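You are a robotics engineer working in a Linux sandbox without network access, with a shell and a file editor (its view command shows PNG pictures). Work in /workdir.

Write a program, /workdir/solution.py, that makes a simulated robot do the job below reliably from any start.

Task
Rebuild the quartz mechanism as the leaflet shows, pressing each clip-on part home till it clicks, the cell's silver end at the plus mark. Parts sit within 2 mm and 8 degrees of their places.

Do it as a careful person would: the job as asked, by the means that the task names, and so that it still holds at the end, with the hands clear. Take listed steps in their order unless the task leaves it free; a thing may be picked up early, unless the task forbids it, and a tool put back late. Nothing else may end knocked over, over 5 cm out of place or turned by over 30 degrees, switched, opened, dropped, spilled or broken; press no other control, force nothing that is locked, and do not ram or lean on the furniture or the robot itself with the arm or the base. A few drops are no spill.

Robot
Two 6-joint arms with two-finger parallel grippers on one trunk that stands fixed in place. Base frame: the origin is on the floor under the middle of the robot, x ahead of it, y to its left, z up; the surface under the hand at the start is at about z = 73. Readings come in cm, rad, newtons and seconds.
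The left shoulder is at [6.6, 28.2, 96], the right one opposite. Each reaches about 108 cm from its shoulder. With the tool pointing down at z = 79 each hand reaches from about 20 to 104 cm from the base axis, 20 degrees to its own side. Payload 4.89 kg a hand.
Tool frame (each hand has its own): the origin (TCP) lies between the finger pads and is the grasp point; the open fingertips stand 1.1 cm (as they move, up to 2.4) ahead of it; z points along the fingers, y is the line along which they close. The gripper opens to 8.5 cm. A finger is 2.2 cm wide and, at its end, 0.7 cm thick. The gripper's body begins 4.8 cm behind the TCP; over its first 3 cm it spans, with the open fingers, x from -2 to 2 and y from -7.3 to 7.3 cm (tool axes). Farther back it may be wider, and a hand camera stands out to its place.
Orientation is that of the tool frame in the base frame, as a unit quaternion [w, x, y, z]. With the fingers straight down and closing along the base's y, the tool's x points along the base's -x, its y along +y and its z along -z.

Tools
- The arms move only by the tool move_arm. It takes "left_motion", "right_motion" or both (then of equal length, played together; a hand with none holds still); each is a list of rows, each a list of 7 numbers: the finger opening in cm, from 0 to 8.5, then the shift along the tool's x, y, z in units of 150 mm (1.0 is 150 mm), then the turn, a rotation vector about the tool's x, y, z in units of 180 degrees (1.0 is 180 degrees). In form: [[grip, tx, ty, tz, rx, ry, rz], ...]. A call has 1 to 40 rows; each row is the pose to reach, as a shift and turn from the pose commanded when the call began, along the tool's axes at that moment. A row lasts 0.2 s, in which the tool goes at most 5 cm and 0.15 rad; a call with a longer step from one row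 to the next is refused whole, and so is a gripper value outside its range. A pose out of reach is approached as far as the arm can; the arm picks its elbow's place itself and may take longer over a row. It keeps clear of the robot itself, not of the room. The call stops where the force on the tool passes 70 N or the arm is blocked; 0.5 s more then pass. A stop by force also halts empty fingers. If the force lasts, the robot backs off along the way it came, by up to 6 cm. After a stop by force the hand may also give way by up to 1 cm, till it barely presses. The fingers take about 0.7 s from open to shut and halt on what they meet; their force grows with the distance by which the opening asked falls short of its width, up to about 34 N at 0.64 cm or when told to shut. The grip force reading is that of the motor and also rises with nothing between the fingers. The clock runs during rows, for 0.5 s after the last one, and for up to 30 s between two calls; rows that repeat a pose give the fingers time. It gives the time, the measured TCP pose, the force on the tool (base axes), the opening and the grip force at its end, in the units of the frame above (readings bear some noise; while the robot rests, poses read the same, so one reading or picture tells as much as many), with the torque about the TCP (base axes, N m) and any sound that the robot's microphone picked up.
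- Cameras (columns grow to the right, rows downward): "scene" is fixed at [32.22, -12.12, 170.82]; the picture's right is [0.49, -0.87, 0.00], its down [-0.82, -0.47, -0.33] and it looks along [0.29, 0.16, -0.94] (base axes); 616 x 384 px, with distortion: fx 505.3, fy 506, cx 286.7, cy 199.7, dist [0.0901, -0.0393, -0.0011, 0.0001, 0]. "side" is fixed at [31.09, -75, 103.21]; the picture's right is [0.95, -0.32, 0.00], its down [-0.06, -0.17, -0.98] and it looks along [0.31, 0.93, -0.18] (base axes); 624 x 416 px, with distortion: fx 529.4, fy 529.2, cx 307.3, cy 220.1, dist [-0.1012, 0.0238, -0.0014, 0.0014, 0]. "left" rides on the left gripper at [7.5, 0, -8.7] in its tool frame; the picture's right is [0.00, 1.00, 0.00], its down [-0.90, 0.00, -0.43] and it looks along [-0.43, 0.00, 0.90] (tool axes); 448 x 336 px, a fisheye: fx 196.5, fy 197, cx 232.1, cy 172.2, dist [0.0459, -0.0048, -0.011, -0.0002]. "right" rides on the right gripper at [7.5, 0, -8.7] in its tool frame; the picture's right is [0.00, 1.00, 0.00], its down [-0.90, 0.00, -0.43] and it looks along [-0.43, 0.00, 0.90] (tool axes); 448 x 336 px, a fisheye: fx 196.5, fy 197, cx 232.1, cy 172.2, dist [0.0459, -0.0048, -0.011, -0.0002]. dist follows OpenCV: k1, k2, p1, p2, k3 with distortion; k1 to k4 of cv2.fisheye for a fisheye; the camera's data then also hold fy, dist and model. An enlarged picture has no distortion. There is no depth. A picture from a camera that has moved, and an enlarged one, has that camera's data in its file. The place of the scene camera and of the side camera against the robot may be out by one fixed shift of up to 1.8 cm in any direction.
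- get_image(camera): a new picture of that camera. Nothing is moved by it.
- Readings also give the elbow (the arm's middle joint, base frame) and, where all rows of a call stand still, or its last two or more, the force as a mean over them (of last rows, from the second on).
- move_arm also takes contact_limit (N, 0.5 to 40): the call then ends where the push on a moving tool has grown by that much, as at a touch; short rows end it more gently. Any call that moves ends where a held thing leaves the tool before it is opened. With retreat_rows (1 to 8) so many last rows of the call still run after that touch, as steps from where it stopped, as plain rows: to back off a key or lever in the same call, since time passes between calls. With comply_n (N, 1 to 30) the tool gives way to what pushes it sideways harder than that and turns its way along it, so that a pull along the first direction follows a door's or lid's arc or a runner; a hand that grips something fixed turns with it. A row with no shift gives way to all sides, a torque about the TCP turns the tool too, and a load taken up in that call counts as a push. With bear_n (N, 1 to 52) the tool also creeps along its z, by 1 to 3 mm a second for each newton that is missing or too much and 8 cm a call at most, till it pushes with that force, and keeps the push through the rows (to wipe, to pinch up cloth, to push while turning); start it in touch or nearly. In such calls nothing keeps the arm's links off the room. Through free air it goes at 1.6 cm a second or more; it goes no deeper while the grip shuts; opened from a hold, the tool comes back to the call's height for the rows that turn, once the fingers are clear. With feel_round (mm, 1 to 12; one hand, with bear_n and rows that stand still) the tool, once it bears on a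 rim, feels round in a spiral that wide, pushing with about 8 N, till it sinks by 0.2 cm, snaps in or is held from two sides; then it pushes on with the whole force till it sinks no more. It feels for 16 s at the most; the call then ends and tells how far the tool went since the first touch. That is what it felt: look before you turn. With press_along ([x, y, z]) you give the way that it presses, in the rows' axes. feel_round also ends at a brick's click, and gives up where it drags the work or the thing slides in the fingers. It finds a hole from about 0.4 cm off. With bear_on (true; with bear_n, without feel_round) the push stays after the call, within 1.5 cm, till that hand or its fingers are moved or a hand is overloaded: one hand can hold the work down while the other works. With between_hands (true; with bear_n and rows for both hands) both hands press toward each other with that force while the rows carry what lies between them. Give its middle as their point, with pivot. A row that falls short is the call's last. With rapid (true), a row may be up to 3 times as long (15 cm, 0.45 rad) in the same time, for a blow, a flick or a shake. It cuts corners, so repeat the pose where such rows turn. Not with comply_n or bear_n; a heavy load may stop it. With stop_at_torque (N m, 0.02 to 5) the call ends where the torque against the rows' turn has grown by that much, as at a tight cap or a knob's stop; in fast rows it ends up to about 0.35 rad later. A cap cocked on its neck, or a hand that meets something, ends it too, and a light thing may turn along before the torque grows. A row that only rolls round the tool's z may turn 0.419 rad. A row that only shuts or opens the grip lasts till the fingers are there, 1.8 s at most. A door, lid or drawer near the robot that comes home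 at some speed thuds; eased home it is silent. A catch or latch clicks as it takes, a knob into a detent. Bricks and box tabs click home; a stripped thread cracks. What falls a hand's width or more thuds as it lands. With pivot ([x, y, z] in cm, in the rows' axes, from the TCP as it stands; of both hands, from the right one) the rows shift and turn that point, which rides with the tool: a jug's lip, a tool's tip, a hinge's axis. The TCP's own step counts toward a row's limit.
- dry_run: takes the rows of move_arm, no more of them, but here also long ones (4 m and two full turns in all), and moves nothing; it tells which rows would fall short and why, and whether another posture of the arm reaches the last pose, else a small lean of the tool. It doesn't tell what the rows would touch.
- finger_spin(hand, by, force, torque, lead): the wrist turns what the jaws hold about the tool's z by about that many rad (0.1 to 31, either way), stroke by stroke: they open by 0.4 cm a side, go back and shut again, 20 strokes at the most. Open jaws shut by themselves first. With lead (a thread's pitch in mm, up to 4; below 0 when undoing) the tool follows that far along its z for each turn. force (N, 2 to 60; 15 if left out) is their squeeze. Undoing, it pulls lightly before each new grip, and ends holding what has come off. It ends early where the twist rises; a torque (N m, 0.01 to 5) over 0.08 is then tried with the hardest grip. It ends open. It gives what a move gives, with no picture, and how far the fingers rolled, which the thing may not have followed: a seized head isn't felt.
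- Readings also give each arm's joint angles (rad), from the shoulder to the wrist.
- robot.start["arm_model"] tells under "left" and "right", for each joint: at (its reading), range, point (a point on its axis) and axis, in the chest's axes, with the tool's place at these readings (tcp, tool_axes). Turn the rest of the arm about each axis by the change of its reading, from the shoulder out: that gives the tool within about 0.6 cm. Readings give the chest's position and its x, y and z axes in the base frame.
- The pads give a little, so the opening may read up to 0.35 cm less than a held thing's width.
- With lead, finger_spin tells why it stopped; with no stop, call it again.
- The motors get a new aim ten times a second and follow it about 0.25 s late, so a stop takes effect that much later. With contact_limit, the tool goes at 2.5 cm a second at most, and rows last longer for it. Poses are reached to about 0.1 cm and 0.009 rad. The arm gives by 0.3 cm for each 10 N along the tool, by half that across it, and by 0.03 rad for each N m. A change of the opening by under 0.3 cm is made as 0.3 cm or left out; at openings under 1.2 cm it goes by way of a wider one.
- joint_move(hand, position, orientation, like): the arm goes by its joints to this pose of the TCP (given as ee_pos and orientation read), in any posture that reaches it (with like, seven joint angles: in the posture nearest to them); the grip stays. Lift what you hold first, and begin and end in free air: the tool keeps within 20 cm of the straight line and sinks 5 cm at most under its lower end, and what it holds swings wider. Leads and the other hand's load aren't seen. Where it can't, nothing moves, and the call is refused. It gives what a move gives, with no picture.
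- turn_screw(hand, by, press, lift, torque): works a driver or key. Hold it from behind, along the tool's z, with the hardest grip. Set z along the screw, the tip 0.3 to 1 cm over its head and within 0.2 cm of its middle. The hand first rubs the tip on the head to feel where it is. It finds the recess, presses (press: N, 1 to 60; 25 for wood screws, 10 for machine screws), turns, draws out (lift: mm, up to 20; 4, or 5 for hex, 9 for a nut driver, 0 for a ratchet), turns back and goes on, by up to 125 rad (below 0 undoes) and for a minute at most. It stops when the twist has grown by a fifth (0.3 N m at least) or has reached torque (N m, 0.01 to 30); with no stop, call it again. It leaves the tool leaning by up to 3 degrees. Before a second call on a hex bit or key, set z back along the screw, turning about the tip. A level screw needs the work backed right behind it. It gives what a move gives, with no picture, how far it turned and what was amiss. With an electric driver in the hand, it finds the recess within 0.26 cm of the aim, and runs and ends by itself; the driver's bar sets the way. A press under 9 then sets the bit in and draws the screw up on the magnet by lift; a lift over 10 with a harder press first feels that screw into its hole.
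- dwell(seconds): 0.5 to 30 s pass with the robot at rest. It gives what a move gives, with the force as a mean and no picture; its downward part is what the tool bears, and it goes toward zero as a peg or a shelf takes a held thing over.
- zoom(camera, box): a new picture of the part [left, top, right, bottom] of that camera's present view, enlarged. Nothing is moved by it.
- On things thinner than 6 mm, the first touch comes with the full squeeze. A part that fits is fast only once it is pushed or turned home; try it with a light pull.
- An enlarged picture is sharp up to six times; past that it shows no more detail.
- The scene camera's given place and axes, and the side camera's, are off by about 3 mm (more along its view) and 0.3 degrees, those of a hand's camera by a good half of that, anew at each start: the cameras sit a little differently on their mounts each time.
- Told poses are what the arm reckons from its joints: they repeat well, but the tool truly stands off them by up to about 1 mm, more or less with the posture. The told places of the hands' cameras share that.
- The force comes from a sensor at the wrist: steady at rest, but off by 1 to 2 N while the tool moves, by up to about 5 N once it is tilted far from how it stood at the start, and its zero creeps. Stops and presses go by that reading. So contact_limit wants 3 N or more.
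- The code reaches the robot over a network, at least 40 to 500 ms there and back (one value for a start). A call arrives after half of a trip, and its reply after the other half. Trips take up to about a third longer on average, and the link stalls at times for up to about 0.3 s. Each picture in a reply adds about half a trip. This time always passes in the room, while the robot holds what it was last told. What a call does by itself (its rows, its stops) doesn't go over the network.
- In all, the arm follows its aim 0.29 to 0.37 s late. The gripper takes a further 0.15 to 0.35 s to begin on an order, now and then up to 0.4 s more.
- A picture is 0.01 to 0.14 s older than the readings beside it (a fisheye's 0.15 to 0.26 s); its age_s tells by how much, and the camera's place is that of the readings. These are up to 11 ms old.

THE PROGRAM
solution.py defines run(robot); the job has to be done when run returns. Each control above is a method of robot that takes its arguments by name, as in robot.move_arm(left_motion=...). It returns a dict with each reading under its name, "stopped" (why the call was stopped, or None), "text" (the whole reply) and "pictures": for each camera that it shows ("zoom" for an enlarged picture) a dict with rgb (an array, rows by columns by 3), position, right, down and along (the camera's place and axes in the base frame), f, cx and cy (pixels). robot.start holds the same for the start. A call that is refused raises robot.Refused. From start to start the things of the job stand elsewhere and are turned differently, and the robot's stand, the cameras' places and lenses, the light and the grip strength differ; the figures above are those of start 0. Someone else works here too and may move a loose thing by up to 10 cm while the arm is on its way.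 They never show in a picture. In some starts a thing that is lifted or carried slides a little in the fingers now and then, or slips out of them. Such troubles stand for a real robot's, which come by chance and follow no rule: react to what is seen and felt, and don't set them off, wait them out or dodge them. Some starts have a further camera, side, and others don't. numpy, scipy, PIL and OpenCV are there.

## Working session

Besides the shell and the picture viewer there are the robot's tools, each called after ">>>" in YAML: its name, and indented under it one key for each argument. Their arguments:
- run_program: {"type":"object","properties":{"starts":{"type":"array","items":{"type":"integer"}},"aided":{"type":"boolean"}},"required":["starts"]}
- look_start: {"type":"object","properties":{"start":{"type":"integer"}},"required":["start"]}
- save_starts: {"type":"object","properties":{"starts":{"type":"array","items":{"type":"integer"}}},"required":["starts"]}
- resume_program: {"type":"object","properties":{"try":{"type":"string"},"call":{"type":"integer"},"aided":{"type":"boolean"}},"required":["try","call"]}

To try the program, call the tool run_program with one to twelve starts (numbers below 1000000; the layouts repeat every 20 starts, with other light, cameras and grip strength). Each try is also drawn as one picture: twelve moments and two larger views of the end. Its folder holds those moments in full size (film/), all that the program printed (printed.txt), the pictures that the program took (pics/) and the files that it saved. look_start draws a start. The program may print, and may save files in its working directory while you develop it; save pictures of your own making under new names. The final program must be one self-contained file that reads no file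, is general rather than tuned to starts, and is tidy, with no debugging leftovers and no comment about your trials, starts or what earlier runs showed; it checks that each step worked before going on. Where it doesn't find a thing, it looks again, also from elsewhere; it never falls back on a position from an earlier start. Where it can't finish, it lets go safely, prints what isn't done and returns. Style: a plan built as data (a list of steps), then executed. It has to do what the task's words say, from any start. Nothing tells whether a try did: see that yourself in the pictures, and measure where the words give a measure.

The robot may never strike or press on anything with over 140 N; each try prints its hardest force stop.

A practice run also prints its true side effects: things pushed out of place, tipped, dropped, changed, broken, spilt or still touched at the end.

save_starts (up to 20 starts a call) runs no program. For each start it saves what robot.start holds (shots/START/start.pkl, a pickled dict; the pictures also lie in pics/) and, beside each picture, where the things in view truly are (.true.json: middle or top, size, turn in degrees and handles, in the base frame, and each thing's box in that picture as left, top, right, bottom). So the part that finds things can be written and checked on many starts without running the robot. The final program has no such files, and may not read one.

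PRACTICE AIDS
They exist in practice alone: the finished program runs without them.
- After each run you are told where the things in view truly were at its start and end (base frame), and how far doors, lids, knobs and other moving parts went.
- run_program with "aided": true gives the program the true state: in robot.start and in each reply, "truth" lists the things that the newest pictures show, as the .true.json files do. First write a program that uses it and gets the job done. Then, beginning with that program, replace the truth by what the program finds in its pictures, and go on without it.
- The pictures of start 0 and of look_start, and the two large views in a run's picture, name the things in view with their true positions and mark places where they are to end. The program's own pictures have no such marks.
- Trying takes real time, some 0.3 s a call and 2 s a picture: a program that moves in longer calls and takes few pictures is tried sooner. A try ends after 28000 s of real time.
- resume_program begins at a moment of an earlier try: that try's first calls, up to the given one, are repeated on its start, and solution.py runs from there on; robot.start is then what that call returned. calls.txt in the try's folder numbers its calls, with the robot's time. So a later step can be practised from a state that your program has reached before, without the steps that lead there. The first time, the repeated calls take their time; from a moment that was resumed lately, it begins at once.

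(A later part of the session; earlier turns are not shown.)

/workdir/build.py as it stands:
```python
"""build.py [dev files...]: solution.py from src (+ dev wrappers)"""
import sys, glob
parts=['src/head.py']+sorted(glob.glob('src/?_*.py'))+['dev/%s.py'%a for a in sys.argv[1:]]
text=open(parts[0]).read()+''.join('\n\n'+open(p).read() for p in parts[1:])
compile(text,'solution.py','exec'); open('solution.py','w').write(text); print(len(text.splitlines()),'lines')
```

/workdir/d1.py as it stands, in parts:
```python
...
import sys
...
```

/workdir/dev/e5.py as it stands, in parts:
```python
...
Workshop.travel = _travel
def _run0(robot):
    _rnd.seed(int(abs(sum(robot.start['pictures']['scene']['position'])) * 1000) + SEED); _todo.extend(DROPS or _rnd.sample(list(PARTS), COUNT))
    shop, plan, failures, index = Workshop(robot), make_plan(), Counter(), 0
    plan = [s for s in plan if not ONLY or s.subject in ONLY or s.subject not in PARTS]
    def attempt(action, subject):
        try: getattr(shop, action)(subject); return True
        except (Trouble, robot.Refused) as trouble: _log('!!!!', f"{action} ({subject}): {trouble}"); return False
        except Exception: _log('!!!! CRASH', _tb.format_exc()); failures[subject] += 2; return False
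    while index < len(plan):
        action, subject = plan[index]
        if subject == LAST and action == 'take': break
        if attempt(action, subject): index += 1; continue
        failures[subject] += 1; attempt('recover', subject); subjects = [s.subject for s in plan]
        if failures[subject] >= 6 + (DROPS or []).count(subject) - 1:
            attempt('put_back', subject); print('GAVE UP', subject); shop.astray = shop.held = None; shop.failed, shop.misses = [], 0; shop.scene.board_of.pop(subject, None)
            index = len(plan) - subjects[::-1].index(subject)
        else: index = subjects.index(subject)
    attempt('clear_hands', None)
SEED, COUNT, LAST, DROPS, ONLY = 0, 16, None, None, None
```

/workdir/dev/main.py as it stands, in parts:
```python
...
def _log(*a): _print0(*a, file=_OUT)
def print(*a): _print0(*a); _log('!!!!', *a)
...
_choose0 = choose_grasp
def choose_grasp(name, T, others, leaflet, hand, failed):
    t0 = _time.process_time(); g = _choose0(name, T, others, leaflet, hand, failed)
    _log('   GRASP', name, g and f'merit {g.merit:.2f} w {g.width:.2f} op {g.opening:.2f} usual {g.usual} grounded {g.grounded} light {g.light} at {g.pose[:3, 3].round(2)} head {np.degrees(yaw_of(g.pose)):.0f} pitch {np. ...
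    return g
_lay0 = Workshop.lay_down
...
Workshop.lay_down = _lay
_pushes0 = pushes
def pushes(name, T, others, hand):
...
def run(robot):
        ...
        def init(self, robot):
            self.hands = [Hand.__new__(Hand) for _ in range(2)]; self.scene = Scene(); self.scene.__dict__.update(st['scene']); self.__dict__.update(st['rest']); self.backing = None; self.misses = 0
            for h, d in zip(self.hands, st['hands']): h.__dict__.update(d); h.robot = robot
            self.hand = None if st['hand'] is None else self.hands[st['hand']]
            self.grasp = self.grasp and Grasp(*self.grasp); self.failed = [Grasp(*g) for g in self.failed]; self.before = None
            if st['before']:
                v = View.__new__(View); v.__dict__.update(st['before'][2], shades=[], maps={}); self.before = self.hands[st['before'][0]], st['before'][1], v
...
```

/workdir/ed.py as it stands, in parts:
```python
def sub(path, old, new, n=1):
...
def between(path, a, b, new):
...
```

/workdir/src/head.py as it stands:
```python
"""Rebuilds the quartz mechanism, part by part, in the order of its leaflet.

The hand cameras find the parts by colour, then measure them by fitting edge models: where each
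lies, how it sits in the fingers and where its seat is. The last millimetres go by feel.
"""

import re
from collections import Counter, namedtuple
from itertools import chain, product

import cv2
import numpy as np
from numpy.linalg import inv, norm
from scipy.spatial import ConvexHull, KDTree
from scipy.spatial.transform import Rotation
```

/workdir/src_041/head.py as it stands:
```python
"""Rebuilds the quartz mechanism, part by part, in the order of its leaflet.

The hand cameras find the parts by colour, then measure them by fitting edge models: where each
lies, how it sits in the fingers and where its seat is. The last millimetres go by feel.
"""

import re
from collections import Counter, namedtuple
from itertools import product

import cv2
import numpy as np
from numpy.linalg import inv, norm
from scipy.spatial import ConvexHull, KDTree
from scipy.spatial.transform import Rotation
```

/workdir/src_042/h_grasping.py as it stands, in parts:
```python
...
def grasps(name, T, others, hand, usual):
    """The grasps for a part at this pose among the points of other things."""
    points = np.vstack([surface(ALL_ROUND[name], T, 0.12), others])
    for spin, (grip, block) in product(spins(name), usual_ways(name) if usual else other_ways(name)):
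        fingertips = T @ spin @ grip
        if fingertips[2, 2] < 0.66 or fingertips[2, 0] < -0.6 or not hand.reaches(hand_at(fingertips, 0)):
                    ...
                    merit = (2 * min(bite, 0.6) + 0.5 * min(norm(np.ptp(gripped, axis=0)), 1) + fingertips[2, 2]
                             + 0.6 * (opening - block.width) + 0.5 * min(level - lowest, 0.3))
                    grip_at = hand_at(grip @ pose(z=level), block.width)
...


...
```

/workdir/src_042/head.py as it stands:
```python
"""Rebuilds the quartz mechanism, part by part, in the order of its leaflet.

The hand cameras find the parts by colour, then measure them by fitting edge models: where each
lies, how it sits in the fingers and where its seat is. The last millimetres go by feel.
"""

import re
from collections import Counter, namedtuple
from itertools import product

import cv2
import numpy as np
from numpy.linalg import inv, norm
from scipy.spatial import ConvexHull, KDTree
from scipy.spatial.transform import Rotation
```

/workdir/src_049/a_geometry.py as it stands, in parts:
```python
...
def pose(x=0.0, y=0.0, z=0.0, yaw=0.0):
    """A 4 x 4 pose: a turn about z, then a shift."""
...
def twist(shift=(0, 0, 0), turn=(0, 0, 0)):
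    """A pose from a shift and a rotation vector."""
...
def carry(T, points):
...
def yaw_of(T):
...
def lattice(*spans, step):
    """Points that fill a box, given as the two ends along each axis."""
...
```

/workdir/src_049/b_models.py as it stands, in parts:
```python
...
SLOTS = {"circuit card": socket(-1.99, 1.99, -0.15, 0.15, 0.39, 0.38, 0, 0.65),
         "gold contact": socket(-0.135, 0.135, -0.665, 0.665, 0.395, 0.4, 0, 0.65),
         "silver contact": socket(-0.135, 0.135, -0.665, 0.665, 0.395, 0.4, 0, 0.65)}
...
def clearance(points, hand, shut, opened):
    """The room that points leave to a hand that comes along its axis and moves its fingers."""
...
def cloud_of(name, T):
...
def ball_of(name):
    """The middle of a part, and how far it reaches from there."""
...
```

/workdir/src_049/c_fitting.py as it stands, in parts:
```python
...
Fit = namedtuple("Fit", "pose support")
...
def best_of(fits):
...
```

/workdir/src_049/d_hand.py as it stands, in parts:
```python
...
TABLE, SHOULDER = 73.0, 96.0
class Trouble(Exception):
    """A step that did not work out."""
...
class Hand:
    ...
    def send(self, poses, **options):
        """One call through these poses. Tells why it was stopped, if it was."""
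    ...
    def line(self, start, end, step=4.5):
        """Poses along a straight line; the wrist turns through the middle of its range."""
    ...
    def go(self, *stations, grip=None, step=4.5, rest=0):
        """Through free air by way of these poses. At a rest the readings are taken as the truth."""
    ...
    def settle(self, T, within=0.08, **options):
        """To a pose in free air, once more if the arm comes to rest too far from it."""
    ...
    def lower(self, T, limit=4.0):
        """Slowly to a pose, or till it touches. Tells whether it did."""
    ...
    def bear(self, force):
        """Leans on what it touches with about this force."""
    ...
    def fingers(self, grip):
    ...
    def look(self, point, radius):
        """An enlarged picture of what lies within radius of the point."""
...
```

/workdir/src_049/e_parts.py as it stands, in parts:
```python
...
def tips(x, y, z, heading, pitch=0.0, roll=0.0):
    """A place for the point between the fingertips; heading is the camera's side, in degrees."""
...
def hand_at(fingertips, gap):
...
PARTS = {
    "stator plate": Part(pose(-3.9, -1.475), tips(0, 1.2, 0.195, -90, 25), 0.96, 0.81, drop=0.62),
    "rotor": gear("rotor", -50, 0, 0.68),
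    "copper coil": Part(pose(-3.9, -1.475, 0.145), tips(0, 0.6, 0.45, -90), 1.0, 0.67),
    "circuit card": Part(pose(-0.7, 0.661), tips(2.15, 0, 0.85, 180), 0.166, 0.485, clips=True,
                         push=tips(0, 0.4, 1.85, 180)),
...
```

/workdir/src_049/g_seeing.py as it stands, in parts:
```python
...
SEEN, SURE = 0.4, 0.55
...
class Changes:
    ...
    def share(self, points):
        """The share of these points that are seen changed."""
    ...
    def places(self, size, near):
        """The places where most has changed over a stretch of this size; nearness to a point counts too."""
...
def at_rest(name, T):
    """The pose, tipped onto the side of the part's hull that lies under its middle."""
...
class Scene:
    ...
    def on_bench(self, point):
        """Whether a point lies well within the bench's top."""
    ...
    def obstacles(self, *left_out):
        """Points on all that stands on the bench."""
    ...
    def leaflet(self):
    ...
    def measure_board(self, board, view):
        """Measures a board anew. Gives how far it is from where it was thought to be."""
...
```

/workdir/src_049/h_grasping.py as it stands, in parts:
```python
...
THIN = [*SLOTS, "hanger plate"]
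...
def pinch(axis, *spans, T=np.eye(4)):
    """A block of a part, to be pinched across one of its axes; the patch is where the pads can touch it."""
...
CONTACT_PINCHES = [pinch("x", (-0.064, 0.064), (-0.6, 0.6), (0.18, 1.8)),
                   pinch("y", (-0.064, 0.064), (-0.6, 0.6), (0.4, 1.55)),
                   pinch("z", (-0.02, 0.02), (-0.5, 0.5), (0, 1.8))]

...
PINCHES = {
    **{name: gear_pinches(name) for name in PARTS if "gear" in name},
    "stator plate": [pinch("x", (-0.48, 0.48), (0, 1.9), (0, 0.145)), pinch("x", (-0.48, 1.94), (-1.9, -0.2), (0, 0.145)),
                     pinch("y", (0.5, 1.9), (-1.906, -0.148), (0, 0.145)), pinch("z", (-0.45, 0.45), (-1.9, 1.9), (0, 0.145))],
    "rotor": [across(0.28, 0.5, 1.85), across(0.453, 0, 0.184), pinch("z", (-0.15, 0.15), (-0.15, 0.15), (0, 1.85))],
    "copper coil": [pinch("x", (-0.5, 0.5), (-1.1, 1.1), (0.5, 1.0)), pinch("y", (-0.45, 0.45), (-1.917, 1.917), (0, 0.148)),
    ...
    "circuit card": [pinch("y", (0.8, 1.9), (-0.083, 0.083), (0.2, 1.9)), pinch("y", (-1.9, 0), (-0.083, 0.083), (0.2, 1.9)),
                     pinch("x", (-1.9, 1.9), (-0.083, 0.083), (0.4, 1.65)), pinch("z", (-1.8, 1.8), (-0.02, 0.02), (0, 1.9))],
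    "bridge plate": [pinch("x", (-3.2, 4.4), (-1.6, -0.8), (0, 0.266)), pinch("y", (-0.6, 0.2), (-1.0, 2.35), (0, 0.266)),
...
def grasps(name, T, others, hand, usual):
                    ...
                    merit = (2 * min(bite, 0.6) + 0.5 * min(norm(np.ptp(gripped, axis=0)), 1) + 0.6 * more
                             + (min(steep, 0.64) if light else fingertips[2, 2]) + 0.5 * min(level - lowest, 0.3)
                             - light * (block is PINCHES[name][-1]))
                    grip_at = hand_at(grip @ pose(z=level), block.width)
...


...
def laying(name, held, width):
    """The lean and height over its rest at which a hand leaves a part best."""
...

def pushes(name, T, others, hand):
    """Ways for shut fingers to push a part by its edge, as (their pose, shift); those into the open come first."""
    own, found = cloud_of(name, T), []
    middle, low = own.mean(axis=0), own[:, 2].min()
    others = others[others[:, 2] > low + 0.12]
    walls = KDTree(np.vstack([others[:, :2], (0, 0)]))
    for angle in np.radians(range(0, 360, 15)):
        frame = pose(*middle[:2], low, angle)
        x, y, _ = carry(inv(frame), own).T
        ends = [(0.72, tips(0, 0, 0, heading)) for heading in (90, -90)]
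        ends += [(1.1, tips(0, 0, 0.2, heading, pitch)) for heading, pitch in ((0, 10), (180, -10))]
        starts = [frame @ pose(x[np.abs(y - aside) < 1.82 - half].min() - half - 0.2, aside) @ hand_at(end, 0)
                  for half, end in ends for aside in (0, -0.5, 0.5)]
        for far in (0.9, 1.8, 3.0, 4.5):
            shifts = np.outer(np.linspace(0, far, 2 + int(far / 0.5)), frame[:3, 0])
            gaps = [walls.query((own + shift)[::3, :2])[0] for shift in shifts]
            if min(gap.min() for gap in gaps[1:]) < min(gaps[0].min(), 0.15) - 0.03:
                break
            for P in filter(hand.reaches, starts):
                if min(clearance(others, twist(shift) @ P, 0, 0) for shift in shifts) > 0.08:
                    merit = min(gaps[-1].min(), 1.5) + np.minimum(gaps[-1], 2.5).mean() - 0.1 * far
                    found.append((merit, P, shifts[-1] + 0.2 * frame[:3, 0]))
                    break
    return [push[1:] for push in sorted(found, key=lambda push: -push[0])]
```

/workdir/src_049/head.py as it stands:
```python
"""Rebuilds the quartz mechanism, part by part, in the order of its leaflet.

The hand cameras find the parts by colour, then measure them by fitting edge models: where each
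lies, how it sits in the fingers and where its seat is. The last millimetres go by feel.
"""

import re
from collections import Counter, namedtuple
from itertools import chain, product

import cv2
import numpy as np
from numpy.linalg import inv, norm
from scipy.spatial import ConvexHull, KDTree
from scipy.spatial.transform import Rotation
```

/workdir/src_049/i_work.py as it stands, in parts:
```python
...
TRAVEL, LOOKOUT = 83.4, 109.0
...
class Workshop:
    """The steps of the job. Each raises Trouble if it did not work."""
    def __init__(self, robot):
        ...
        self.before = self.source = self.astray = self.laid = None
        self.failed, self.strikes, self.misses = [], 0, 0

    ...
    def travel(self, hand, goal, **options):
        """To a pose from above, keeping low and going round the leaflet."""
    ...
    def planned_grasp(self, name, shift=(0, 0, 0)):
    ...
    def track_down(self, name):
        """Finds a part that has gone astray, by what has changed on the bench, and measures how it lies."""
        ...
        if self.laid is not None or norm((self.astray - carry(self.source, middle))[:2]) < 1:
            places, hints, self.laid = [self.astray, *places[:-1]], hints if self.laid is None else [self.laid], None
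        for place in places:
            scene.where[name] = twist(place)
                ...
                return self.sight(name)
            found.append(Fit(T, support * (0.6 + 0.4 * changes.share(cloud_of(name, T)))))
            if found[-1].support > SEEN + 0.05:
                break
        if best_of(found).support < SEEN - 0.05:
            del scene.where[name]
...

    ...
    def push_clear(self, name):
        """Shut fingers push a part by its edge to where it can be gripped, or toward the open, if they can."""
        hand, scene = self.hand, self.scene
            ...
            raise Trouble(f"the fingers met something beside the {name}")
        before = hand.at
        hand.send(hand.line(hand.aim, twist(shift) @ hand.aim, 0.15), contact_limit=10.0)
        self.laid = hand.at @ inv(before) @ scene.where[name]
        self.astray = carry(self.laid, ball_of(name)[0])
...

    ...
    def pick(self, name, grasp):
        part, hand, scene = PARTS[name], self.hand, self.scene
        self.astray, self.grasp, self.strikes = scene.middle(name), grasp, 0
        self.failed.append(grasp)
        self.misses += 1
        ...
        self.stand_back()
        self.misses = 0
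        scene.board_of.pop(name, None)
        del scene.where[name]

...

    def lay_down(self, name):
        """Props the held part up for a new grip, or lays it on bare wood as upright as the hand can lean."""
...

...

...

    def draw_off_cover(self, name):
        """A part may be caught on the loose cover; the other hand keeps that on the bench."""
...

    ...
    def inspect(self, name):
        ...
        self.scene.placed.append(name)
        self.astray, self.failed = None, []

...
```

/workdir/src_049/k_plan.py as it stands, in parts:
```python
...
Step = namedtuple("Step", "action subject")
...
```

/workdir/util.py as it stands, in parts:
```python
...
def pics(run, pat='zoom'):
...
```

```bash
cd /workdir && python3 d1.py 049_start6 48
```

```text
circuit card [[-1.    0.01 -0.06 49.95]
 [-0.06 -0.22  0.97 -6.2 ]
 [-0.    0.98  0.22 73.04]
 [ 0.    0.    0.    1.  ]] left
top [2.15  1.777 0.394] foot [2.15 0.   0.  ] twist -2.4302712704625233 True
4.553485162244991 1.3953898282470334
4.1534851622449915 1.3953898282470334
NO GRASP 0.2929036617279053
0 0.9917118549346924
```

View /workdir/v/a.png

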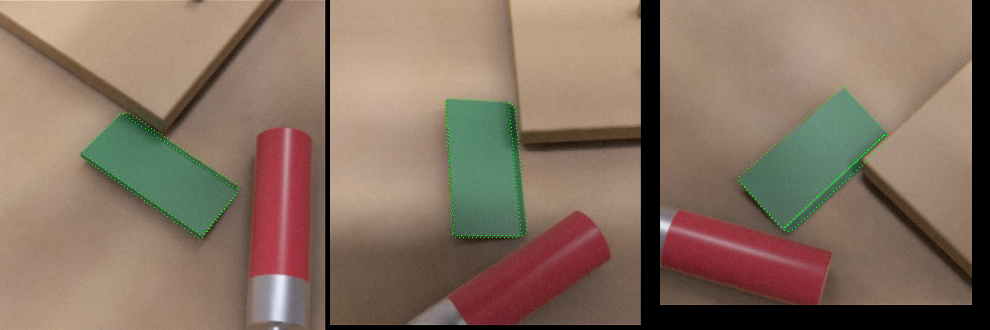

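```bash
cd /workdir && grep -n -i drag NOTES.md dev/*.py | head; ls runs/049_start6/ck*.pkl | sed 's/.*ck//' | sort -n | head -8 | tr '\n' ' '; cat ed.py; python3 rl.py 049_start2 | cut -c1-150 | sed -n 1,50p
```

```text
28.pkl 41.pkl 50.pkl 59.pkl 68.pkl 77.pkl 86.pkl 99.pkl def sub(path, old, new, n=1):
    path='/workdir/'+path; s=open(path).read(); assert s.count(old)>=1, (path, old[:60]); assert n==0 or s.count(old)==n, (path, old[:60], s.count(old)); open(path,'w').write(s.replace(old,new))
def between(path, a, b, new):
    path='/workdir/'+path; s=open(path).read(); i=s.index(a); j=s.index(b,i) if b else len(s); open(path,'w').write(s[:i]+new+s[j:])
049_start2
 41 !DROPPED
 49 LOC sup 0.94 at [42.9 3.3 73.0] tilt 77 TRUE ([43.0 3.4 73.1] 76)
 49 GR m2.51 w 3.80 op 4.70 h -150 p29 r-0 lay 0.31
 57 LAY cost 0.24 PROP p-36 r0 tilt 12 drop 0.05
 58 LAY board shift [-0.16 0.03 0.] -0.2 pic 59 [([41.1 -29.6 81.9] 46)]
 71 LOC sup 0.58 at [41.5 -29.8 73.0] tilt 90 TRUE ([41.6 -29.9 73.2] 90)
 71 GR m1.19 w 3.80 op 4.30 G L h 95 p-42 r-0 lay 0.16
 81 GR left_behind True [([41.6 -29.8 73.2] 90)]
 81 !the was not lifted
 90 LOC sup 0.59 at [41.5 -29.8 73.0] tilt 90 TRUE ([41.6 -29.8 73.2] 90)
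 90 GR m1.19 w 3.80 op 4.30 G L h 95 p-42 r-0 lay 0.16
 100 GR left_behind True [([41.5 -29.7 73.2] 90)]
 100 !the was not lifted
 109 LOC sup 0.51 at [41.4 -29.8 73.0] tilt 77 TRUE ([41.5 -29.7 73.2] 90)
 115 LOC sup 0.61 at [46.1 -16.6 74.9] tilt 52 TRUE ([41.5 -29.7 73.2] 90)
 121 LOC sup 0.47 at [46.3 -11.6 74.9] tilt 90 TRUE ([41.5 -29.7 73.2] 90)
 127 LOC sup 0.5 at [41.4 -29.8 73.0] tilt 77 TRUE ([41.5 -29.7 73.2] 90)
 127 GR m1.19 w 3.80 op 4.30 G L h 95 p-43 r-0 lay 0.72
 127 GR push 25 (array([44.3 -30.6 75.5]) -90 0 array([-4.7 0.  0.]))
 127 GR None
 127 GR m1.09 w 3.80 op 4.30 G L h 95 p-43 r-0 lay 0.72
 141 LOC sup 0.75 at [38.6 -29.5 73.0] tilt 90 TRUE ([38.7 -29.6 73.2] 90)
 141 GR m1.20 w 3.80 op 4.30 G L h 90 p30 r-0 lay 0.75
 151 GR left_behind False [([38.7 -29.6 75.3] 90)]
 151 LAY cost 0.78 p36 r0 tilt 84 drop 0.05
 167 LOC sup 0.86 at [65.1 -21.8 73.0] tilt 90 TRUE ([65.2 -21.9 73.2] 90)
 167 GR m1.41 w 3.80 op 4.30 G L h 90 p-42 r-0 lay 0.76
 177 GR left_behind False [([65.2 -21.8 75.4] 90)]
 177 LAY cost 0.78 p-36 r0 tilt 96 drop 0.03
 190 LOC sup 0.88 at [65.2 -21.9 73.0] tilt 90 TRUE ([65.3 -21.9 73.2] 90)
 190 GR m1.31 w 3.80 op 4.30 G L h -90 p30 r0 lay 0.76
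 200 GR left_behind False [([65.2 -21.8 75.4] 90)]
 200 LAY cost 0.77 p18 r0 tilt 102 drop 0.01
 213 LOC sup 0.77 at [62.2 -21.8 73.7] tilt 106 TRUE ([62.3 -21.9 73.9] 106)
 213 GR m2.95 w 1.90 op 2.80 h -39 p-11 r-16 lay 0.77
 221 LAY cost 0.77 p-12 r0 tilt 90 drop -0.00
 234 LOC sup 0.97 at [65.1 -21.9 73.0] tilt 90 TRUE ([65.3 -21.9 73.2] 90)
 234 GR m0.10 w 1.90 op 2.40 G L h 92 p-48 r0 lay 0.77
 244 GR left_behind True [([65.2 -21.9 73.2] 90)]
 244 !the was not lifted
 253 LOC sup 0.47 at [56.9 -20.5 73.9] tilt 77 TRUE ([65.2 -21.9 73.2] 90)
 253 GR m3.17 w 3.80 op 4.70 h -165 p-29 r0 lay 0.16
 259 !met something over the 
 267 LOC sup 0.52 at [50.7 -14.0 74.6] tilt 88 TRUE ([65.2 -21.9 73.2] 90)
 267 GR None
 267 GR push 5 (array([48.4 -13.4 77.]) 60 0 array([1.  -0.6 0.]))
 267 GR None
 267 GR None
 267 GR None
```

```bash
cd /workdir && cat > d2.py <<'E'
import re,glob,numpy as np
R=[]
for f in sorted(glob.glob('runs/04*/log.txt')):
    for l in open(f):
        m=re.match(r'\s+LOCATE (.*?) pics (\[.*?\]) around.* sup (\S+) share (\S+) at \[(.*?)\] tilt (\d+) TRUE \(\[(.*?)\], (\d+)\)',l)
        if m:
            at=np.array(m[5].split(),float); tr=np.array(m[7].split(','),float)
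            R.append((m[1],float(m[3]),float(m[4]),np.linalg.norm((at-tr)[:2]),abs(int(m[6])-int(m[8])),f.split('/')[1],m[2]))
print(len(R))
for lab,sel in (('true',lambda r:r[3]<.8),('false',lambda r:r[3]>=.8)):
    S=[r for r in R if sel(r)]; print(lab,len(S))
    H=np.histogram2d([r[1] for r in S],[r[2] for r in S],[[0,.4,.45,.5,.55,.6,.7,.8,1.01],[0,.1,.2,.3,.5,.7,1.01]])[0].astype(int)
    for a,h in zip([0,.4,.45,.5,.55,.6,.7,.8],H): print(a,h)
from collections import Counter
print(Counter(r[0] for r in R if r[3]>=.8)); print(Counter(r[0] for r in R if r[3]<.8))
print([ (r[0][:6],r[1],r[2],round(r[3],1),r[5],r[6]) for r in R if r[3]>=.8 and r[2]>.3 and r[1]>.5])
print([ (r[0][:6],r[1],r[2],r[4],r[5]) for r in R if r[3]<.8 and r[2]<.3][:40])
E
python3 d2.py
```

```text
392
true 355
0 [0 0 0 0 0 0]
0.4 [0 0 0 0 0 0]
0.45 [0 0 0 0 0 3]
0.5 [0 0 0 1 2 7]
0.55 [ 0  0  0  2  0 16]
0.6 [ 3  0  0  0  0 52]
0.7 [ 1  5  0  1  1 74]
0.8 [ 12  18   4   7   4 141]
false 37
0 [0 3 0 0 0 2]
0.4 [0 1 1 2 1 2]
0.45 [2 1 0 0 1 2]
0.5 [1 0 1 1 0 1]
0.55 [1 0 0 3 0 4]
0.6 [1 1 1 0 0 1]
0.7 [1 0 0 1 0 0]
0.8 [1 0 0 0 0 0]
Counter({'silver contact': 20, 'circuit card': 7, 'gold contact': 6, 'green gear': 2, 'bridge plate': 1, 'hanger plate': 1})
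Counter({'silver contact': 77, 'hanger plate': 73, 'gold contact': 64, 'bridge plate': 59, 'circuit card': 51, 'stator plate': 6, 'rotor': 4, 'blue gear': 4, 'green gear': 3, 'copper coil': 2, 'white gear': 2, 'yellow gear': 2, 'red gear': 2, 'smoky cover': 2, 'setting wheel': 2, 'red cell': 2})
[('gold c', 0.58, 0.73, np.float64(18.8), '042_start2', '[427, 429, 431]'), ('gold c', 0.57, 0.97, np.float64(19.5), '042_start2', '[442, 444, 446]'), ('gold c', 0.58, 0.96, np.float64(19.5), '042_start2', '[451, 453, 455]'), ('circui', 0.52, 0.99, np.float64(16.4), '049_start2', '[264, 266, 268]'), ('circui', 0.59, 1.0, np.float64(16.3), '049_start2', '[279, 281, 283]'), ('circui', 0.66, 1.0, np.float64(21.2), '049_start2', '[309, 311, 313]'), ('silver', 0.57, 0.35, np.float64(15.4), '049_start2', '[794, 796, 798]'), ('silver', 0.78, 0.33, np.float64(3.4), '049_start2', '[908, 910, 912]'), ('silver', 0.57, 0.49, np.float64(4.6), '049_start6', '[389, 391, 393]'), ('silver', 0.55, 0.31, np.float64(4.6), '049_start6', '[414, 416, 418]')]
[('bridge', 0.86, 0.0, 0, '042_start0'), ('hanger', 0.9, 0.01, 0, '042_start0'), ('bridge', 0.88, 0.01, 0, '042_start2'), ('hanger', 0.92, 0.13, 0, '042_start2'), ('hanger', 0.96, 0.11, 0, '042_start2'), ('hanger', 0.96, 0.1, 0, '042_start2'), ('hanger', 0.93, 0.16, 0, '042_start2'), ('hanger', 0.94, 0.17, 0, '042_start2'), ('hanger', 0.93, 0.03, 0, '042_start2'), ('bridge', 0.85, 0.01, 0, '042_start4'), ('hanger', 0.92, 0.0, 0, '042_start4'), ('hanger', 0.89, 0.01, 0, '049_start0'), ('bridge', 0.63, 0.0, 1, '049_start2'), ('bridge', 0.84, 0.19, 0, '049_start2'), ('bridge', 0.85, 0.19, 0, '049_start2'), ('bridge', 0.84, 0.2, 1, '049_start2'), ('bridge', 0.84, 0.19, 0, '049_start2'), ('bridge', 0.89, 0.19, 0, '049_start2'), ('bridge', 0.74, 0.19, 1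, '049_start2'), ('bridge', 0.78, 0.19, 3, '049_start2'), ('bridge', 0.88, 0.19, 0, '049_start2'), ('bridge', 0.85, 0.2, 0, '049_start2'), ('bridge', 0.73, 0.19, 1, '049_start2'), ('bridge', 0.88, 0.24, 0, '049_start2'), ('bridge', 0.9, 0.19, 0, '049_start2'), ('bridge', 0.9, 0.19, 1, '049_start2'), ('bridge', 0.88, 0.2, 0, '049_start2'), ('silver', 0.8, 0.0, 0, '049_start2'), ('silver', 0.7, 0.0, 1, '049_start2'), ('silver', 0.61, 0.0, 0, '049_start2'), ('gold c', 0.67, 0.0, 1, '049_start2'), ('hanger', 0.91, 0.0, 0, '049_start2'), ('hanger', 0.84, 0.19, 0, '049_start2'), ('hanger', 0.79, 0.19, 0, '049_start2'), ('hanger', 0.78, 0.19, 0, '049_start2'), ('hanger', 0.85, 0.19, 0, '049_start2'), ('hanger', 0.95, 0.17, 0, '049_start2'), ('hanger', 0.88, 0.17, 0, '049_start2'), ('hanger', 0.93, 0.19, 0, '049_start2'), ('bridge', 0.83, 0.01, 0, '049_start4')]
```

```bash
cd /workdir && cat > p50.py <<'E'
from ed import *
G='src/h_grasping.py'; W='src/i_work.py'
sub(G,'''                   pinch("y", (-0.064, 0.064), (-0.6, 0.6), (0.4, 1.55)),
                   pinch("z", (-0.02, 0.02), (-0.5, 0.5), (0, 1.8))]''','''                   pinch("y", (-0.064, 0.064), (-0.6, 0.6), (0.4, 1.55))]''')
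sub(G,''', pinch("z", (-1.8, 1.8), (-0.02, 0.02), (0, 1.9))],''','''],''')
sub(G,'''0.5 * min(level - lowest, 0.3)
                             - light * (block is PINCHES[name][-1]))''','''0.5 * min(level - lowest, 0.3))''')
between(G,'def pushes(',None,'''def pushes(name, T, others, hand):
    """Ways for shut fingers to slide a part, as (their pose, shift); those into the open come first.

    They press on a plate that lies flat, and push anything else by its edge.
    """
    own, found = cloud_of(name, T), []
    middle, low, high = own.mean(axis=0), own[:, 2].min(), own[:, 2].max()
    others = others[others[:, 2] > low + 0.12]
    walls = KDTree(np.vstack([others[:, :2], (0, 0)]))
    for angle in np.radians(range(0, 360, 15)):
        frame = pose(*middle[:2], low, angle)
        x, y, _ = carry(inv(frame), own).T
        starts = [frame @ hand_at(tips(ahead, 0, high - low - 0.1, heading), 0) for ahead in (0, 0.5, 0.9)
                  for heading in (90, -90, 0, 180) if name in THIN and high - low < 0.75]
        ends = [(0.72, tips(0, 0, 0, heading)) for heading in (90, -90)]
        ends += [(1.1, tips(0, 0, 0.2, heading, pitch)) for heading, pitch in ((0, 10), (180, -10))]
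        starts += [frame @ pose(x[np.abs(y - aside) < 1.82 - half].min() - half - 0.2, aside) @ hand_at(end, 0)
                   for half, end in ends for aside in (0, -0.5, 0.5)]
        for far in (0.9, 1.8, 3.0, 4.5):
            shifts = np.outer(np.linspace(0, far, 2 + int(far / 0.5)), frame[:3, 0])
            gaps = [walls.query((own + shift)[::3, :2])[0] for shift in shifts]
            if min(gap.min() for gap in gaps[1:]) < min(gaps[0].min(), 0.15) - 0.03:
                break
            for P in filter(hand.reaches, starts):
                if min(clearance(others, twist(shift) @ P, 0, 0) for shift in shifts) > 0.08:
                    merit = min(gaps[-1].min(), 1.5) + np.minimum(gaps[-1], 2.5).mean() - 0.1 * far
                    found.append((merit, P, shifts[-1] + 0.2 * frame[:3, 0]))
                    break
    return [push[1:] for push in sorted(found, key=lambda push: -push[0])]
''')
sub(W,'''            found.append(Fit(T, support * (0.6 + 0.4 * changes.share(cloud_of(name, T)))))
            if found[-1].support > SEEN + 0.05:
                break
        if best_of(found).support < SEEN - 0.05:''','''            found.append(Fit(T, support + 0.2 * changes.share(cloud_of(name, T))))
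            if found[-1].support > SURE + 0.18:
                break
        if best_of(found).support < SURE:''')
sub(W,'''        self.astray, self.grasp, self.strikes = scene.middle(name), grasp, 0
''','''        self.astray, self.laid, self.grasp, self.strikes = scene.middle(name), scene.where[name], grasp, 0
''')
sub(W,'''        self.misses = 0
        scene.board_of.pop(name, None)
''','''        self.misses, self.laid = 0, None
        scene.board_of.pop(name, None)
''')
sub(W,'''            places, hints, self.laid = [self.astray, *places[:-1]], hints if self.laid is None else [self.laid], None
''','''            places, hints, self.laid = [self.astray, *places[:-1]], hints if self.laid is None else [self.laid], None
''')
sub(W,"self.failed, self.strikes, self.misses = [], 0, 0","self.failed, self.spots, self.strikes, self.misses = [], [], 0, 0")
sub(W,"self.astray, self.failed = None, []","self.astray, self.failed, self.spots = None, [], []")
between(W,'    def lay_down(','    def draw_off_cover','''    def bare_spots(self, name, lean):
        """The hand's poses that leave the held part on the table."""
        lean = twist(-carry(lean @ self.held, ball_of(name)[0]) * (1, 1, 0)) @ lean
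        spots = [spot for spot in self.before[1] + lattice((-24, 24), (-24, 24), (0, 0), step=3)
                 if spot[0] > 38 and self.hand.sign * spot[1] > -12 and self.scene.on_bench(spot)]
        return [pose(x, y, TABLE, heading) @ lean
                for x, y, _ in spots for heading in np.radians([90, 135, 180, 225, 270])]

    def ways_to_lay(self, name):
        """The roomiest pose for each heading of the hand, and whether it props the part up; those that do first."""
        hand, width, midway, (middle, size) = self.hand, self.grasp.width, self.before[1], ball_of(name)
        _, lean, can_prop = laying(name, self.held, width)
        things = np.vstack([self.scene.obstacles(name), self.scene.leaflet()])

        def merit(T):
            spot = carry(T @ self.held, middle)
            free = min(norm(clutter[:, :2] - spot[:2], axis=1).min() - size, 4 if propped else 7)
            far = norm(spot[:2] - midway[:2]) + 2 * max(norm(spot[:2] - hand.pivot) - 64, 0)
            return free + 3 * min(clearance(clutter, T, 0, 8.5), 2) - 0.1 * far + abs(T[0, 1])

        for propped in (True, False) if can_prop else (False,):
            clutter, headings = (things[np.abs(things[:, 2] - TABLE - 1) > 0.01] if propped else things)[::3], set()
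            poses = list(filter(hand.reaches, (self.props if propped else self.bare_spots)(name, lean)))
            for T in sorted(poses, key=merit, reverse=True) if name in SLOTS or not propped else poses:
                if round(yaw_of(T), 1) not in headings and clearance(things, T, width, width + 1.2) > 0:
                    headings.add(round(yaw_of(T), 1))
                    yield T, propped

    def work_left(self, name, T, propped):
        """Zero if a part that is let go in this pose can be gripped for fitting; it is worse where that has failed."""
        if not propped:
            T = at_rest(name, T)
            T = pose(z=TABLE - cloud_of(name, T)[:, 2].min()) @ T
        self.scene.where[name] = T
        grasp = self.planned_grasp(name)
        del self.scene.where[name]
        again = sum(norm(carry(T, ball_of(name)[0]) - spot) < 2 for spot in self.spots) * propped
        return 0.4 * again + (9 if not grasp else 0 if grasp.usual else 1 + laying(name, grasp.held, grasp.width).cost)

    def lay_down(self, name):
        """Props the held part up for a new grip, or lays it on bare wood as upright as the hand can lean."""
        hand, options = self.hand, []
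        for T, propped in self.ways_to_lay(name):
            options.append((round(self.work_left(name, T @ self.held, propped), 1), T, propped))
            if options[-1][0] == 0:
                break
        if not options:
            raise Trouble(f"there is no room to lay the {name} down")
        _, T, propped = min(options, key=lambda option: option[0])
        if propped:
            foot = (T @ self.held)[:3, 3]
            self.travel(hand, pose(*foot[:2], TRAVEL + 1, np.pi), rest=3)
            T = self.scene.measure_board("parts board", hand.look(foot, 8)) @ T
        self.travel(hand, pose(z=2.2) @ T)
        hand.settle(pose(z=0.8) @ T, 0.1)
        hand.lower(T, 3.0)
        self.laid, self.held = hand.at @ self.held, None
        self.astray = carry(self.laid, ball_of(name)[0])
        self.spots.append(self.astray)
        hand.fingers(min(hand.gap + 1.2, 8.5))
        hand.go(pose(z=0.1) @ hand.aim @ pose(z=2), hand.aim @ pose(z=6), step=1.0)

''')
M='dev/main.py'
sub(M,"self.backing = None; self.misses = 0","self.backing = None; self.misses = 0; self.spots = []")
sub(M,"_pushes0 = pushes","""_work0 = Workshop.work_left
def _work(self, name, T, propped):
    global _QUIET
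    _QUIET = True; out = _work0(self, name, T, propped); _QUIET = False; _log('   WORK', round(out, 2), propped, T[:3, 3].round(1)); return out
Workshop.work_left, _QUIET = _work, False
_pushes0 = pushes""")
sub(M,"""g = _choose0(name, T, others, leaflet, hand, failed)
""","""g = _choose0(name, T, others, leaflet, hand, failed)
    if _QUIET: return g
""")
E5='dev/e5.py'
sub(E5,"if failures[subject] >= 6 + (DROPS or []).count(subject) - 1:","if failures[subject] >= 6 + (DROPS or []).count(subject) - 1 or _late(subject):")
sub(E5,"def _run0(robot):","""_began = {}
def _late(name): return _time.time() - _began.setdefault(name, _time.time()) > CAP
_track0 = Workshop.track_down
def _track(self, name):
    if _late(name): raise Trouble('TOO LONG')
    return _track0(self, name)
Workshop.track_down = _track
def _run0(robot):""")
sub(E5,"if subject == LAST and action == 'take': break","if action == 'take' and (subject == LAST or _time.time() - _T0 > TOTAL): break")
sub(E5,"shop.failed, shop.misses = [], 0","shop.failed, shop.spots, shop.misses, shop.laid = [], [], 0, None")
sub(E5,"SEED, COUNT, LAST, DROPS, ONLY = 0, 16, None, None, None","SEED, COUNT, LAST, DROPS, ONLY, CAP, TOTAL = 0, 16, None, None, None, 420, 2100")
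E
python3 p50.py && cat > dev/e8.py <<'E'
# drag test: the part is slid several times
RESUME = '/workdir/runs/049_start6/ck41.pkl'
def _take(self, name):
    for k in range(4):
        self.track_down(name); self.push_clear(name)
    self.track_down(name); raise SystemExit
Workshop.take = _take
E
python3 build.py main e8 && python3 d1.py 049_start6 48 | tail -2
```

```text
2339 lines
NO GRASP 0.11384010314941406
29 0.7678825855255127
```

```bash
cd /workdir && cat > dev/e8.py <<'E'
# drag test: the part is slid several times
RESUME = '/workdir/runs/049_start6/ck41.pkl'
def _take(self, name):
    for k in range(3):
        self.track_down(name); self.push_clear(name)
    self.track_down(name)
Workshop.take = _take
_plan0 = lambda: [None] * 3 + [Step('take', 'circuit card')]
E
python3 build.py main e8; sed -n 38,44p runs/049_start6/calls.txt | cut -c1-120
```

```text
2340 lines
38 64.3 s move_arm
39 65.5 s move_arm
40 68.4 s move_arm
41 69.9 s move_arm
42 73.6 s move_arm
43 73.7 s zoom
44 76.7 s move_arm
```

>>> resume_program:
  try: "049_start6"
  call: 41
  aided: true

```text
start 6: the program ran to its end; ended at 221 s after 50 calls; force stops 0; side effects: none; picture: runs/050_start6/film.png
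truly, at the start (base frame, cm): stator plate middle [65.2, -17.7, 75.0], turned -87.0 degrees; copper coil middle [58.2, -8.0, 75.5], turned -87.0 degrees; rotor middle [73.6, 0.9, 73.9], turned 68.0 degrees; white gear middle [59.3, 40.5, 73.8], turned 121.0 degrees; yellow gear middle [70.5, 18.5, 73.7], turned -74.0 degrees; blue gear middle [71.2, 38.0, 75.5], turned -91.0 degrees; red gear middle [71.1, 27.0, 75.4], turned -91.0 degrees; green gear middle [65.6, 32.6, 75.4], turned -91.0 degrees; circuit card middle [58.3, -13.2, 74.9], turned -87.0 degrees; bridge plate middle [64.3, -10.0, 75.0], turned -87.0 degrees; gold contact middle [58.8, -18.8, 74.9], turned -87.0 degrees; silver contact middle [59.1, -23.0, 74.9], turned -87.0 degrees; smoky cover middle [52.0, 20.7, 74.1], turned 157.0 degrees; setting wheel middle [75.0, -17.0, 73.6], turned -88.0 degrees; hanger plate middle [65.2, -22.8, 75.0], turned -87.0 degrees; red cell middle [46.6, -5.8, 73.7], turned 124.0 degrees
truly, at the end (base frame, cm): stator plate middle [65.2, -17.7, 75.0], turned -87.0 degrees; copper coil middle [58.2, -8.0, 75.5], turned -87.0 degrees; rotor middle [73.6, 0.9, 73.9], turned 68.0 degrees; white gear middle [59.3, 40.5, 73.8], turned 121.0 degrees; yellow gear middle [70.5, 18.5, 73.7], turned -74.0 degrees; blue gear middle [71.2, 38.0, 75.5], turned -91.0 degrees; red gear middle [71.1, 27.0, 75.4], turned -91.0 degrees; green gear middle [65.6, 32.6, 75.4], turned -91.0 degrees; circuit card middle [51.7, -2.8, 73.1], turned -175.0 degrees; bridge plate middle [64.3, -10.0, 75.0], turned -87.0 degrees; gold contact middle [58.8, -18.8, 74.9], turned -87.0 degrees; silver contact middle [59.1, -23.0, 74.9], turned -87.0 degrees; smoky cover middle [52.0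, 20.7, 74.1], turned 157.0 degrees; setting wheel middle [75.0, -17.0, 73.6], turned -88.0 degrees; hanger plate middle [65.2, -22.8, 75.0], turned -87.0 degrees; red cell middle [46.6, -5.8, 73.7], turned 124.0 degrees
Not fitted: stator plate, rotor, copper coil, circuit card, white gear, yellow gear, blue gear, green gear, red gear, bridge plate, silver contact, gold contact, smoky cover, hanger plate, setting wheel, red cell
sim time 221.2 cpu 78
```

```bash
cd /workdir && grep -E "LOCATE|GRASP|con[0-9]|!!!!" runs/050_start6/log.txt | cut -c1-230
```

```text
   LOCATE circuit card pics [45, 47, 49] around [49.8 -5.  74.2] sup 0.94 share 1.0 at [49.9  -5.29 73.05] tilt 77 TRUE ([49.9, -5.3, 73.1], 76) 18s
   GRASP circuit card None 0s
   GRASP push circuit card 25 (array([50.2, -5. , 75.9]), 150, 0, array([1.6, 2.8, 0. ])) 1s
   GRASP circuit card merit 2.51 w 3.80 op 4.70 usual False grounded False light False at [51.44 -1.8  75.66] head -86 pitch -29 roll 0 lay 0.19 0s
 c51 t108 l n10 g0.00 con4.0 -> [50.19, -5.02, 76.85] gap 0.0 F [0.1, 0.4, 0.3] 
 c53 t111 l n3 g0.00 con3.0 -> [50.22, -5.04, 75.81] gap 0.0 F [-0.3, 0.5, 1.2] stopped in row 3 (left hand): the force on the tool changed by as much as was asked
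 c54 t116 l n22 g0.00 con10.0 -> [51.79, -2.28, 75.86] gap 0.0 F [0.0, -0.2, -0.1] 
   LOCATE circuit card pics [59, 61, 63] around [51.4 -2.5 73.2] sup 1.0 share 1.0 at [50.79 -3.68 73.01] tilt 77 TRUE ([50.8, -3.7, 73.1], 76) 19s
   GRASP circuit card merit 2.51 w 3.80 op 4.70 usual False grounded False light False at [50.71 -2.95 75.66] head -85 pitch -29 roll 0 lay 0.19 0s
   GRASP push circuit card 69 (array([50.8, -3.9, 75.9]), 165, 0, array([0.3, 1.1, 0. ])) 0s
   GRASP circuit card merit 2.51 w 3.80 op 4.70 usual False grounded False light False at [50.99 -1.89 75.66] head -85 pitch -29 roll 0 lay 0.19 0s
 c65 t156 l n10 g0.00 con4.0 -> [50.84, -3.85, 76.9] gap 0.0 F [0.1, 0.0, 0.3] 
 c67 t159 l n3 g0.00 con3.0 -> [50.87, -3.89, 75.76] gap 0.0 F [0.0, 0.1, 1.0] stopped in row 3 (left hand): the force on the tool changed by as much as was asked
 c68 t161 l n8 g0.00 con10.0 -> [51.05, -2.92, 75.83] gap 0.0 F [-1.1, -1.6, 2.8] 
   LOCATE circuit card pics [73, 75, 77] around [50.9 -2.7 73.2] sup 1.0 share 1.0 at [50.97 -2.93 73.05] tilt 77 TRUE ([51.0, -2.9, 73.1], 76) 18s
   GRASP circuit card merit 2.51 w 3.80 op 4.70 usual False grounded False light False at [50.89 -2.21 75.66] head -85 pitch -29 roll 0 lay 0.19 0s
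   GRASP push circuit card 76 (array([51. , -3.1, 75.9]), 105, 0, array([1.1, 0.3, 0. ])) 0s
   GRASP circuit card merit 2.51 w 3.80 op 4.70 usual False grounded False light False at [51.95 -1.92 75.66] head -85 pitch -29 roll 0 lay 0.19 0s
 c79 t201 l n10 g0.00 con4.0 -> [51.0, -3.11, 76.89] gap 0.0 F [0.5, 0.1, 0.4] 
 c81 t204 l n3 g0.00 con3.0 -> [51.02, -3.1, 75.8] gap 0.0 F [0.4, 0.1, 1.4] stopped in row 3 (left hand): the force on the tool changed by as much as was asked
 c82 t206 l n8 g0.00 con10.0 -> [52.08, -2.88, 75.84] gap 0.0 F [-1.4, -0.4, 2.3] 
   LOCATE circuit card pics [87, 89, 91] around [52.  -2.7 73.2] sup 0.99 share 1.0 at [51.62 -2.81 73.04] tilt 77 TRUE ([51.7, -2.8, 73.1], 76) 19s
   GRASP circuit card merit 2.51 w 3.80 op 4.70 usual False grounded False light False at [51.54 -2.09 75.66] head -85 pitch -29 roll 0 lay 0.19 0s
!!!! Not fitted: stator plate, rotor, copper coil, circuit card, white gear, yellow gear, blue gear, green gear, red gear, bridge plate, silver contact, gold contact, smoky cover, hanger plate, setting wheel, red cell
```

```bash
cd /workdir && cat > d3.py <<'E'
import re,glob,collections
D=collections.defaultdict(list)
for f in sorted(glob.glob('runs/0[345]*/log.txt')):
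    fresh=None
    for l in open(f):
        m=re.match(r'!!!! \w+ \((.*?)\): (DROPPED|.*left the tool)',l)
        if m: fresh=m[1]
        m=re.match(r'\s+LOCATE (.*?) pics.*TRUE \(\[(.*?)\], (\d+)\)',l)
        if m and m[1]==fresh: D[fresh].append(int(m[3])); fresh=None
for k,v in D.items(): print(k,sorted(v))
E
python3 d3.py; grep -h -E "^SAMPLE" runs/037*/log.txt | cut -c1-140 | head -3
```

```text
stator plate [0, 18]
rotor [0, 95]
copper coil [0, 0]
circuit card [76, 76, 76, 76, 76, 76, 76, 81, 90, 90, 102]
white gear [0, 0]
yellow gear [0, 0]
blue gear [106, 132]
green gear [0, 0]
red gear [0, 0]
bridge plate [0, 0, 0, 0, 5, 8, 9, 17, 21, 22, 24, 28, 155, 163]
silver contact [85, 85, 85, 85, 85, 85, 90, 90, 157, 180]
gold contact [85, 85, 85, 85, 85, 85, 85, 85, 90, 113, 125]
smoky cover [0, 0]
hanger plate [0, 0, 0, 0, 0, 0, 0, 0, 0, 0, 14, 14, 20, 21]
setting wheel [0, 0]
red cell [1, 1]
SAMPLE {'name': 'white gear', 'centre': [61.3, 3.8, 75.1], 'size': [2.3, 2.3, 1.6], 'yaw': -7.0, 'tilt': 119, 'foot_top_z': [73.5, 76.7], 'l
SAMPLE {'name': 'stator plate', 'centre': [57.6, 5.6, 73.1], 'size': [2.4, 3.8, 0.2], 'yaw': 37.0, 'tilt': 180, 'foot_top_z': [73.0, 73.2], 
SAMPLE {'name': 'rotor', 'centre': [56.9, 8.6, 73.9], 'size': [0.9, 0.9, 1.9], 'yaw': -155.0, 'tilt': 0, 'foot_top_z': [73.0, 74.9], 'lost':
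```

```bash
cd /workdir && cat > p51.py <<'E'
from ed import *
G='src/h_grasping.py'; W='src/i_work.py'
sub(W,'''        before = hand.at
        hand.send(hand.line(hand.aim, twist(shift) @ hand.aim, 0.15), contact_limit=10.0)
''','''        if norm(start[:2, 3] - self.astray[:2]) < 1.3:
            hand.bear(4.5)
        before = hand.at
        hand.send(hand.line(hand.aim, twist(shift) @ hand.aim, 0.15), contact_limit=10.0)
''')
sub(W,'"""Shut fingers push a part by its edge to where it can be gripped, or toward the open, if they can."""','"""Shut fingers slide a part to where it can be gripped, or toward the open, if they can."""')
E
python3 p51.py; cat > dev/f2.py <<'E'
DROPS = [n for n in PARTS if n not in ('circuit card', 'bridge plate', 'silver contact', 'gold contact', 'hanger plate')]; SEED = 5; TOTAL = 2700
E
python3 build.py main e5 f2
```

```text
2378 lines
```

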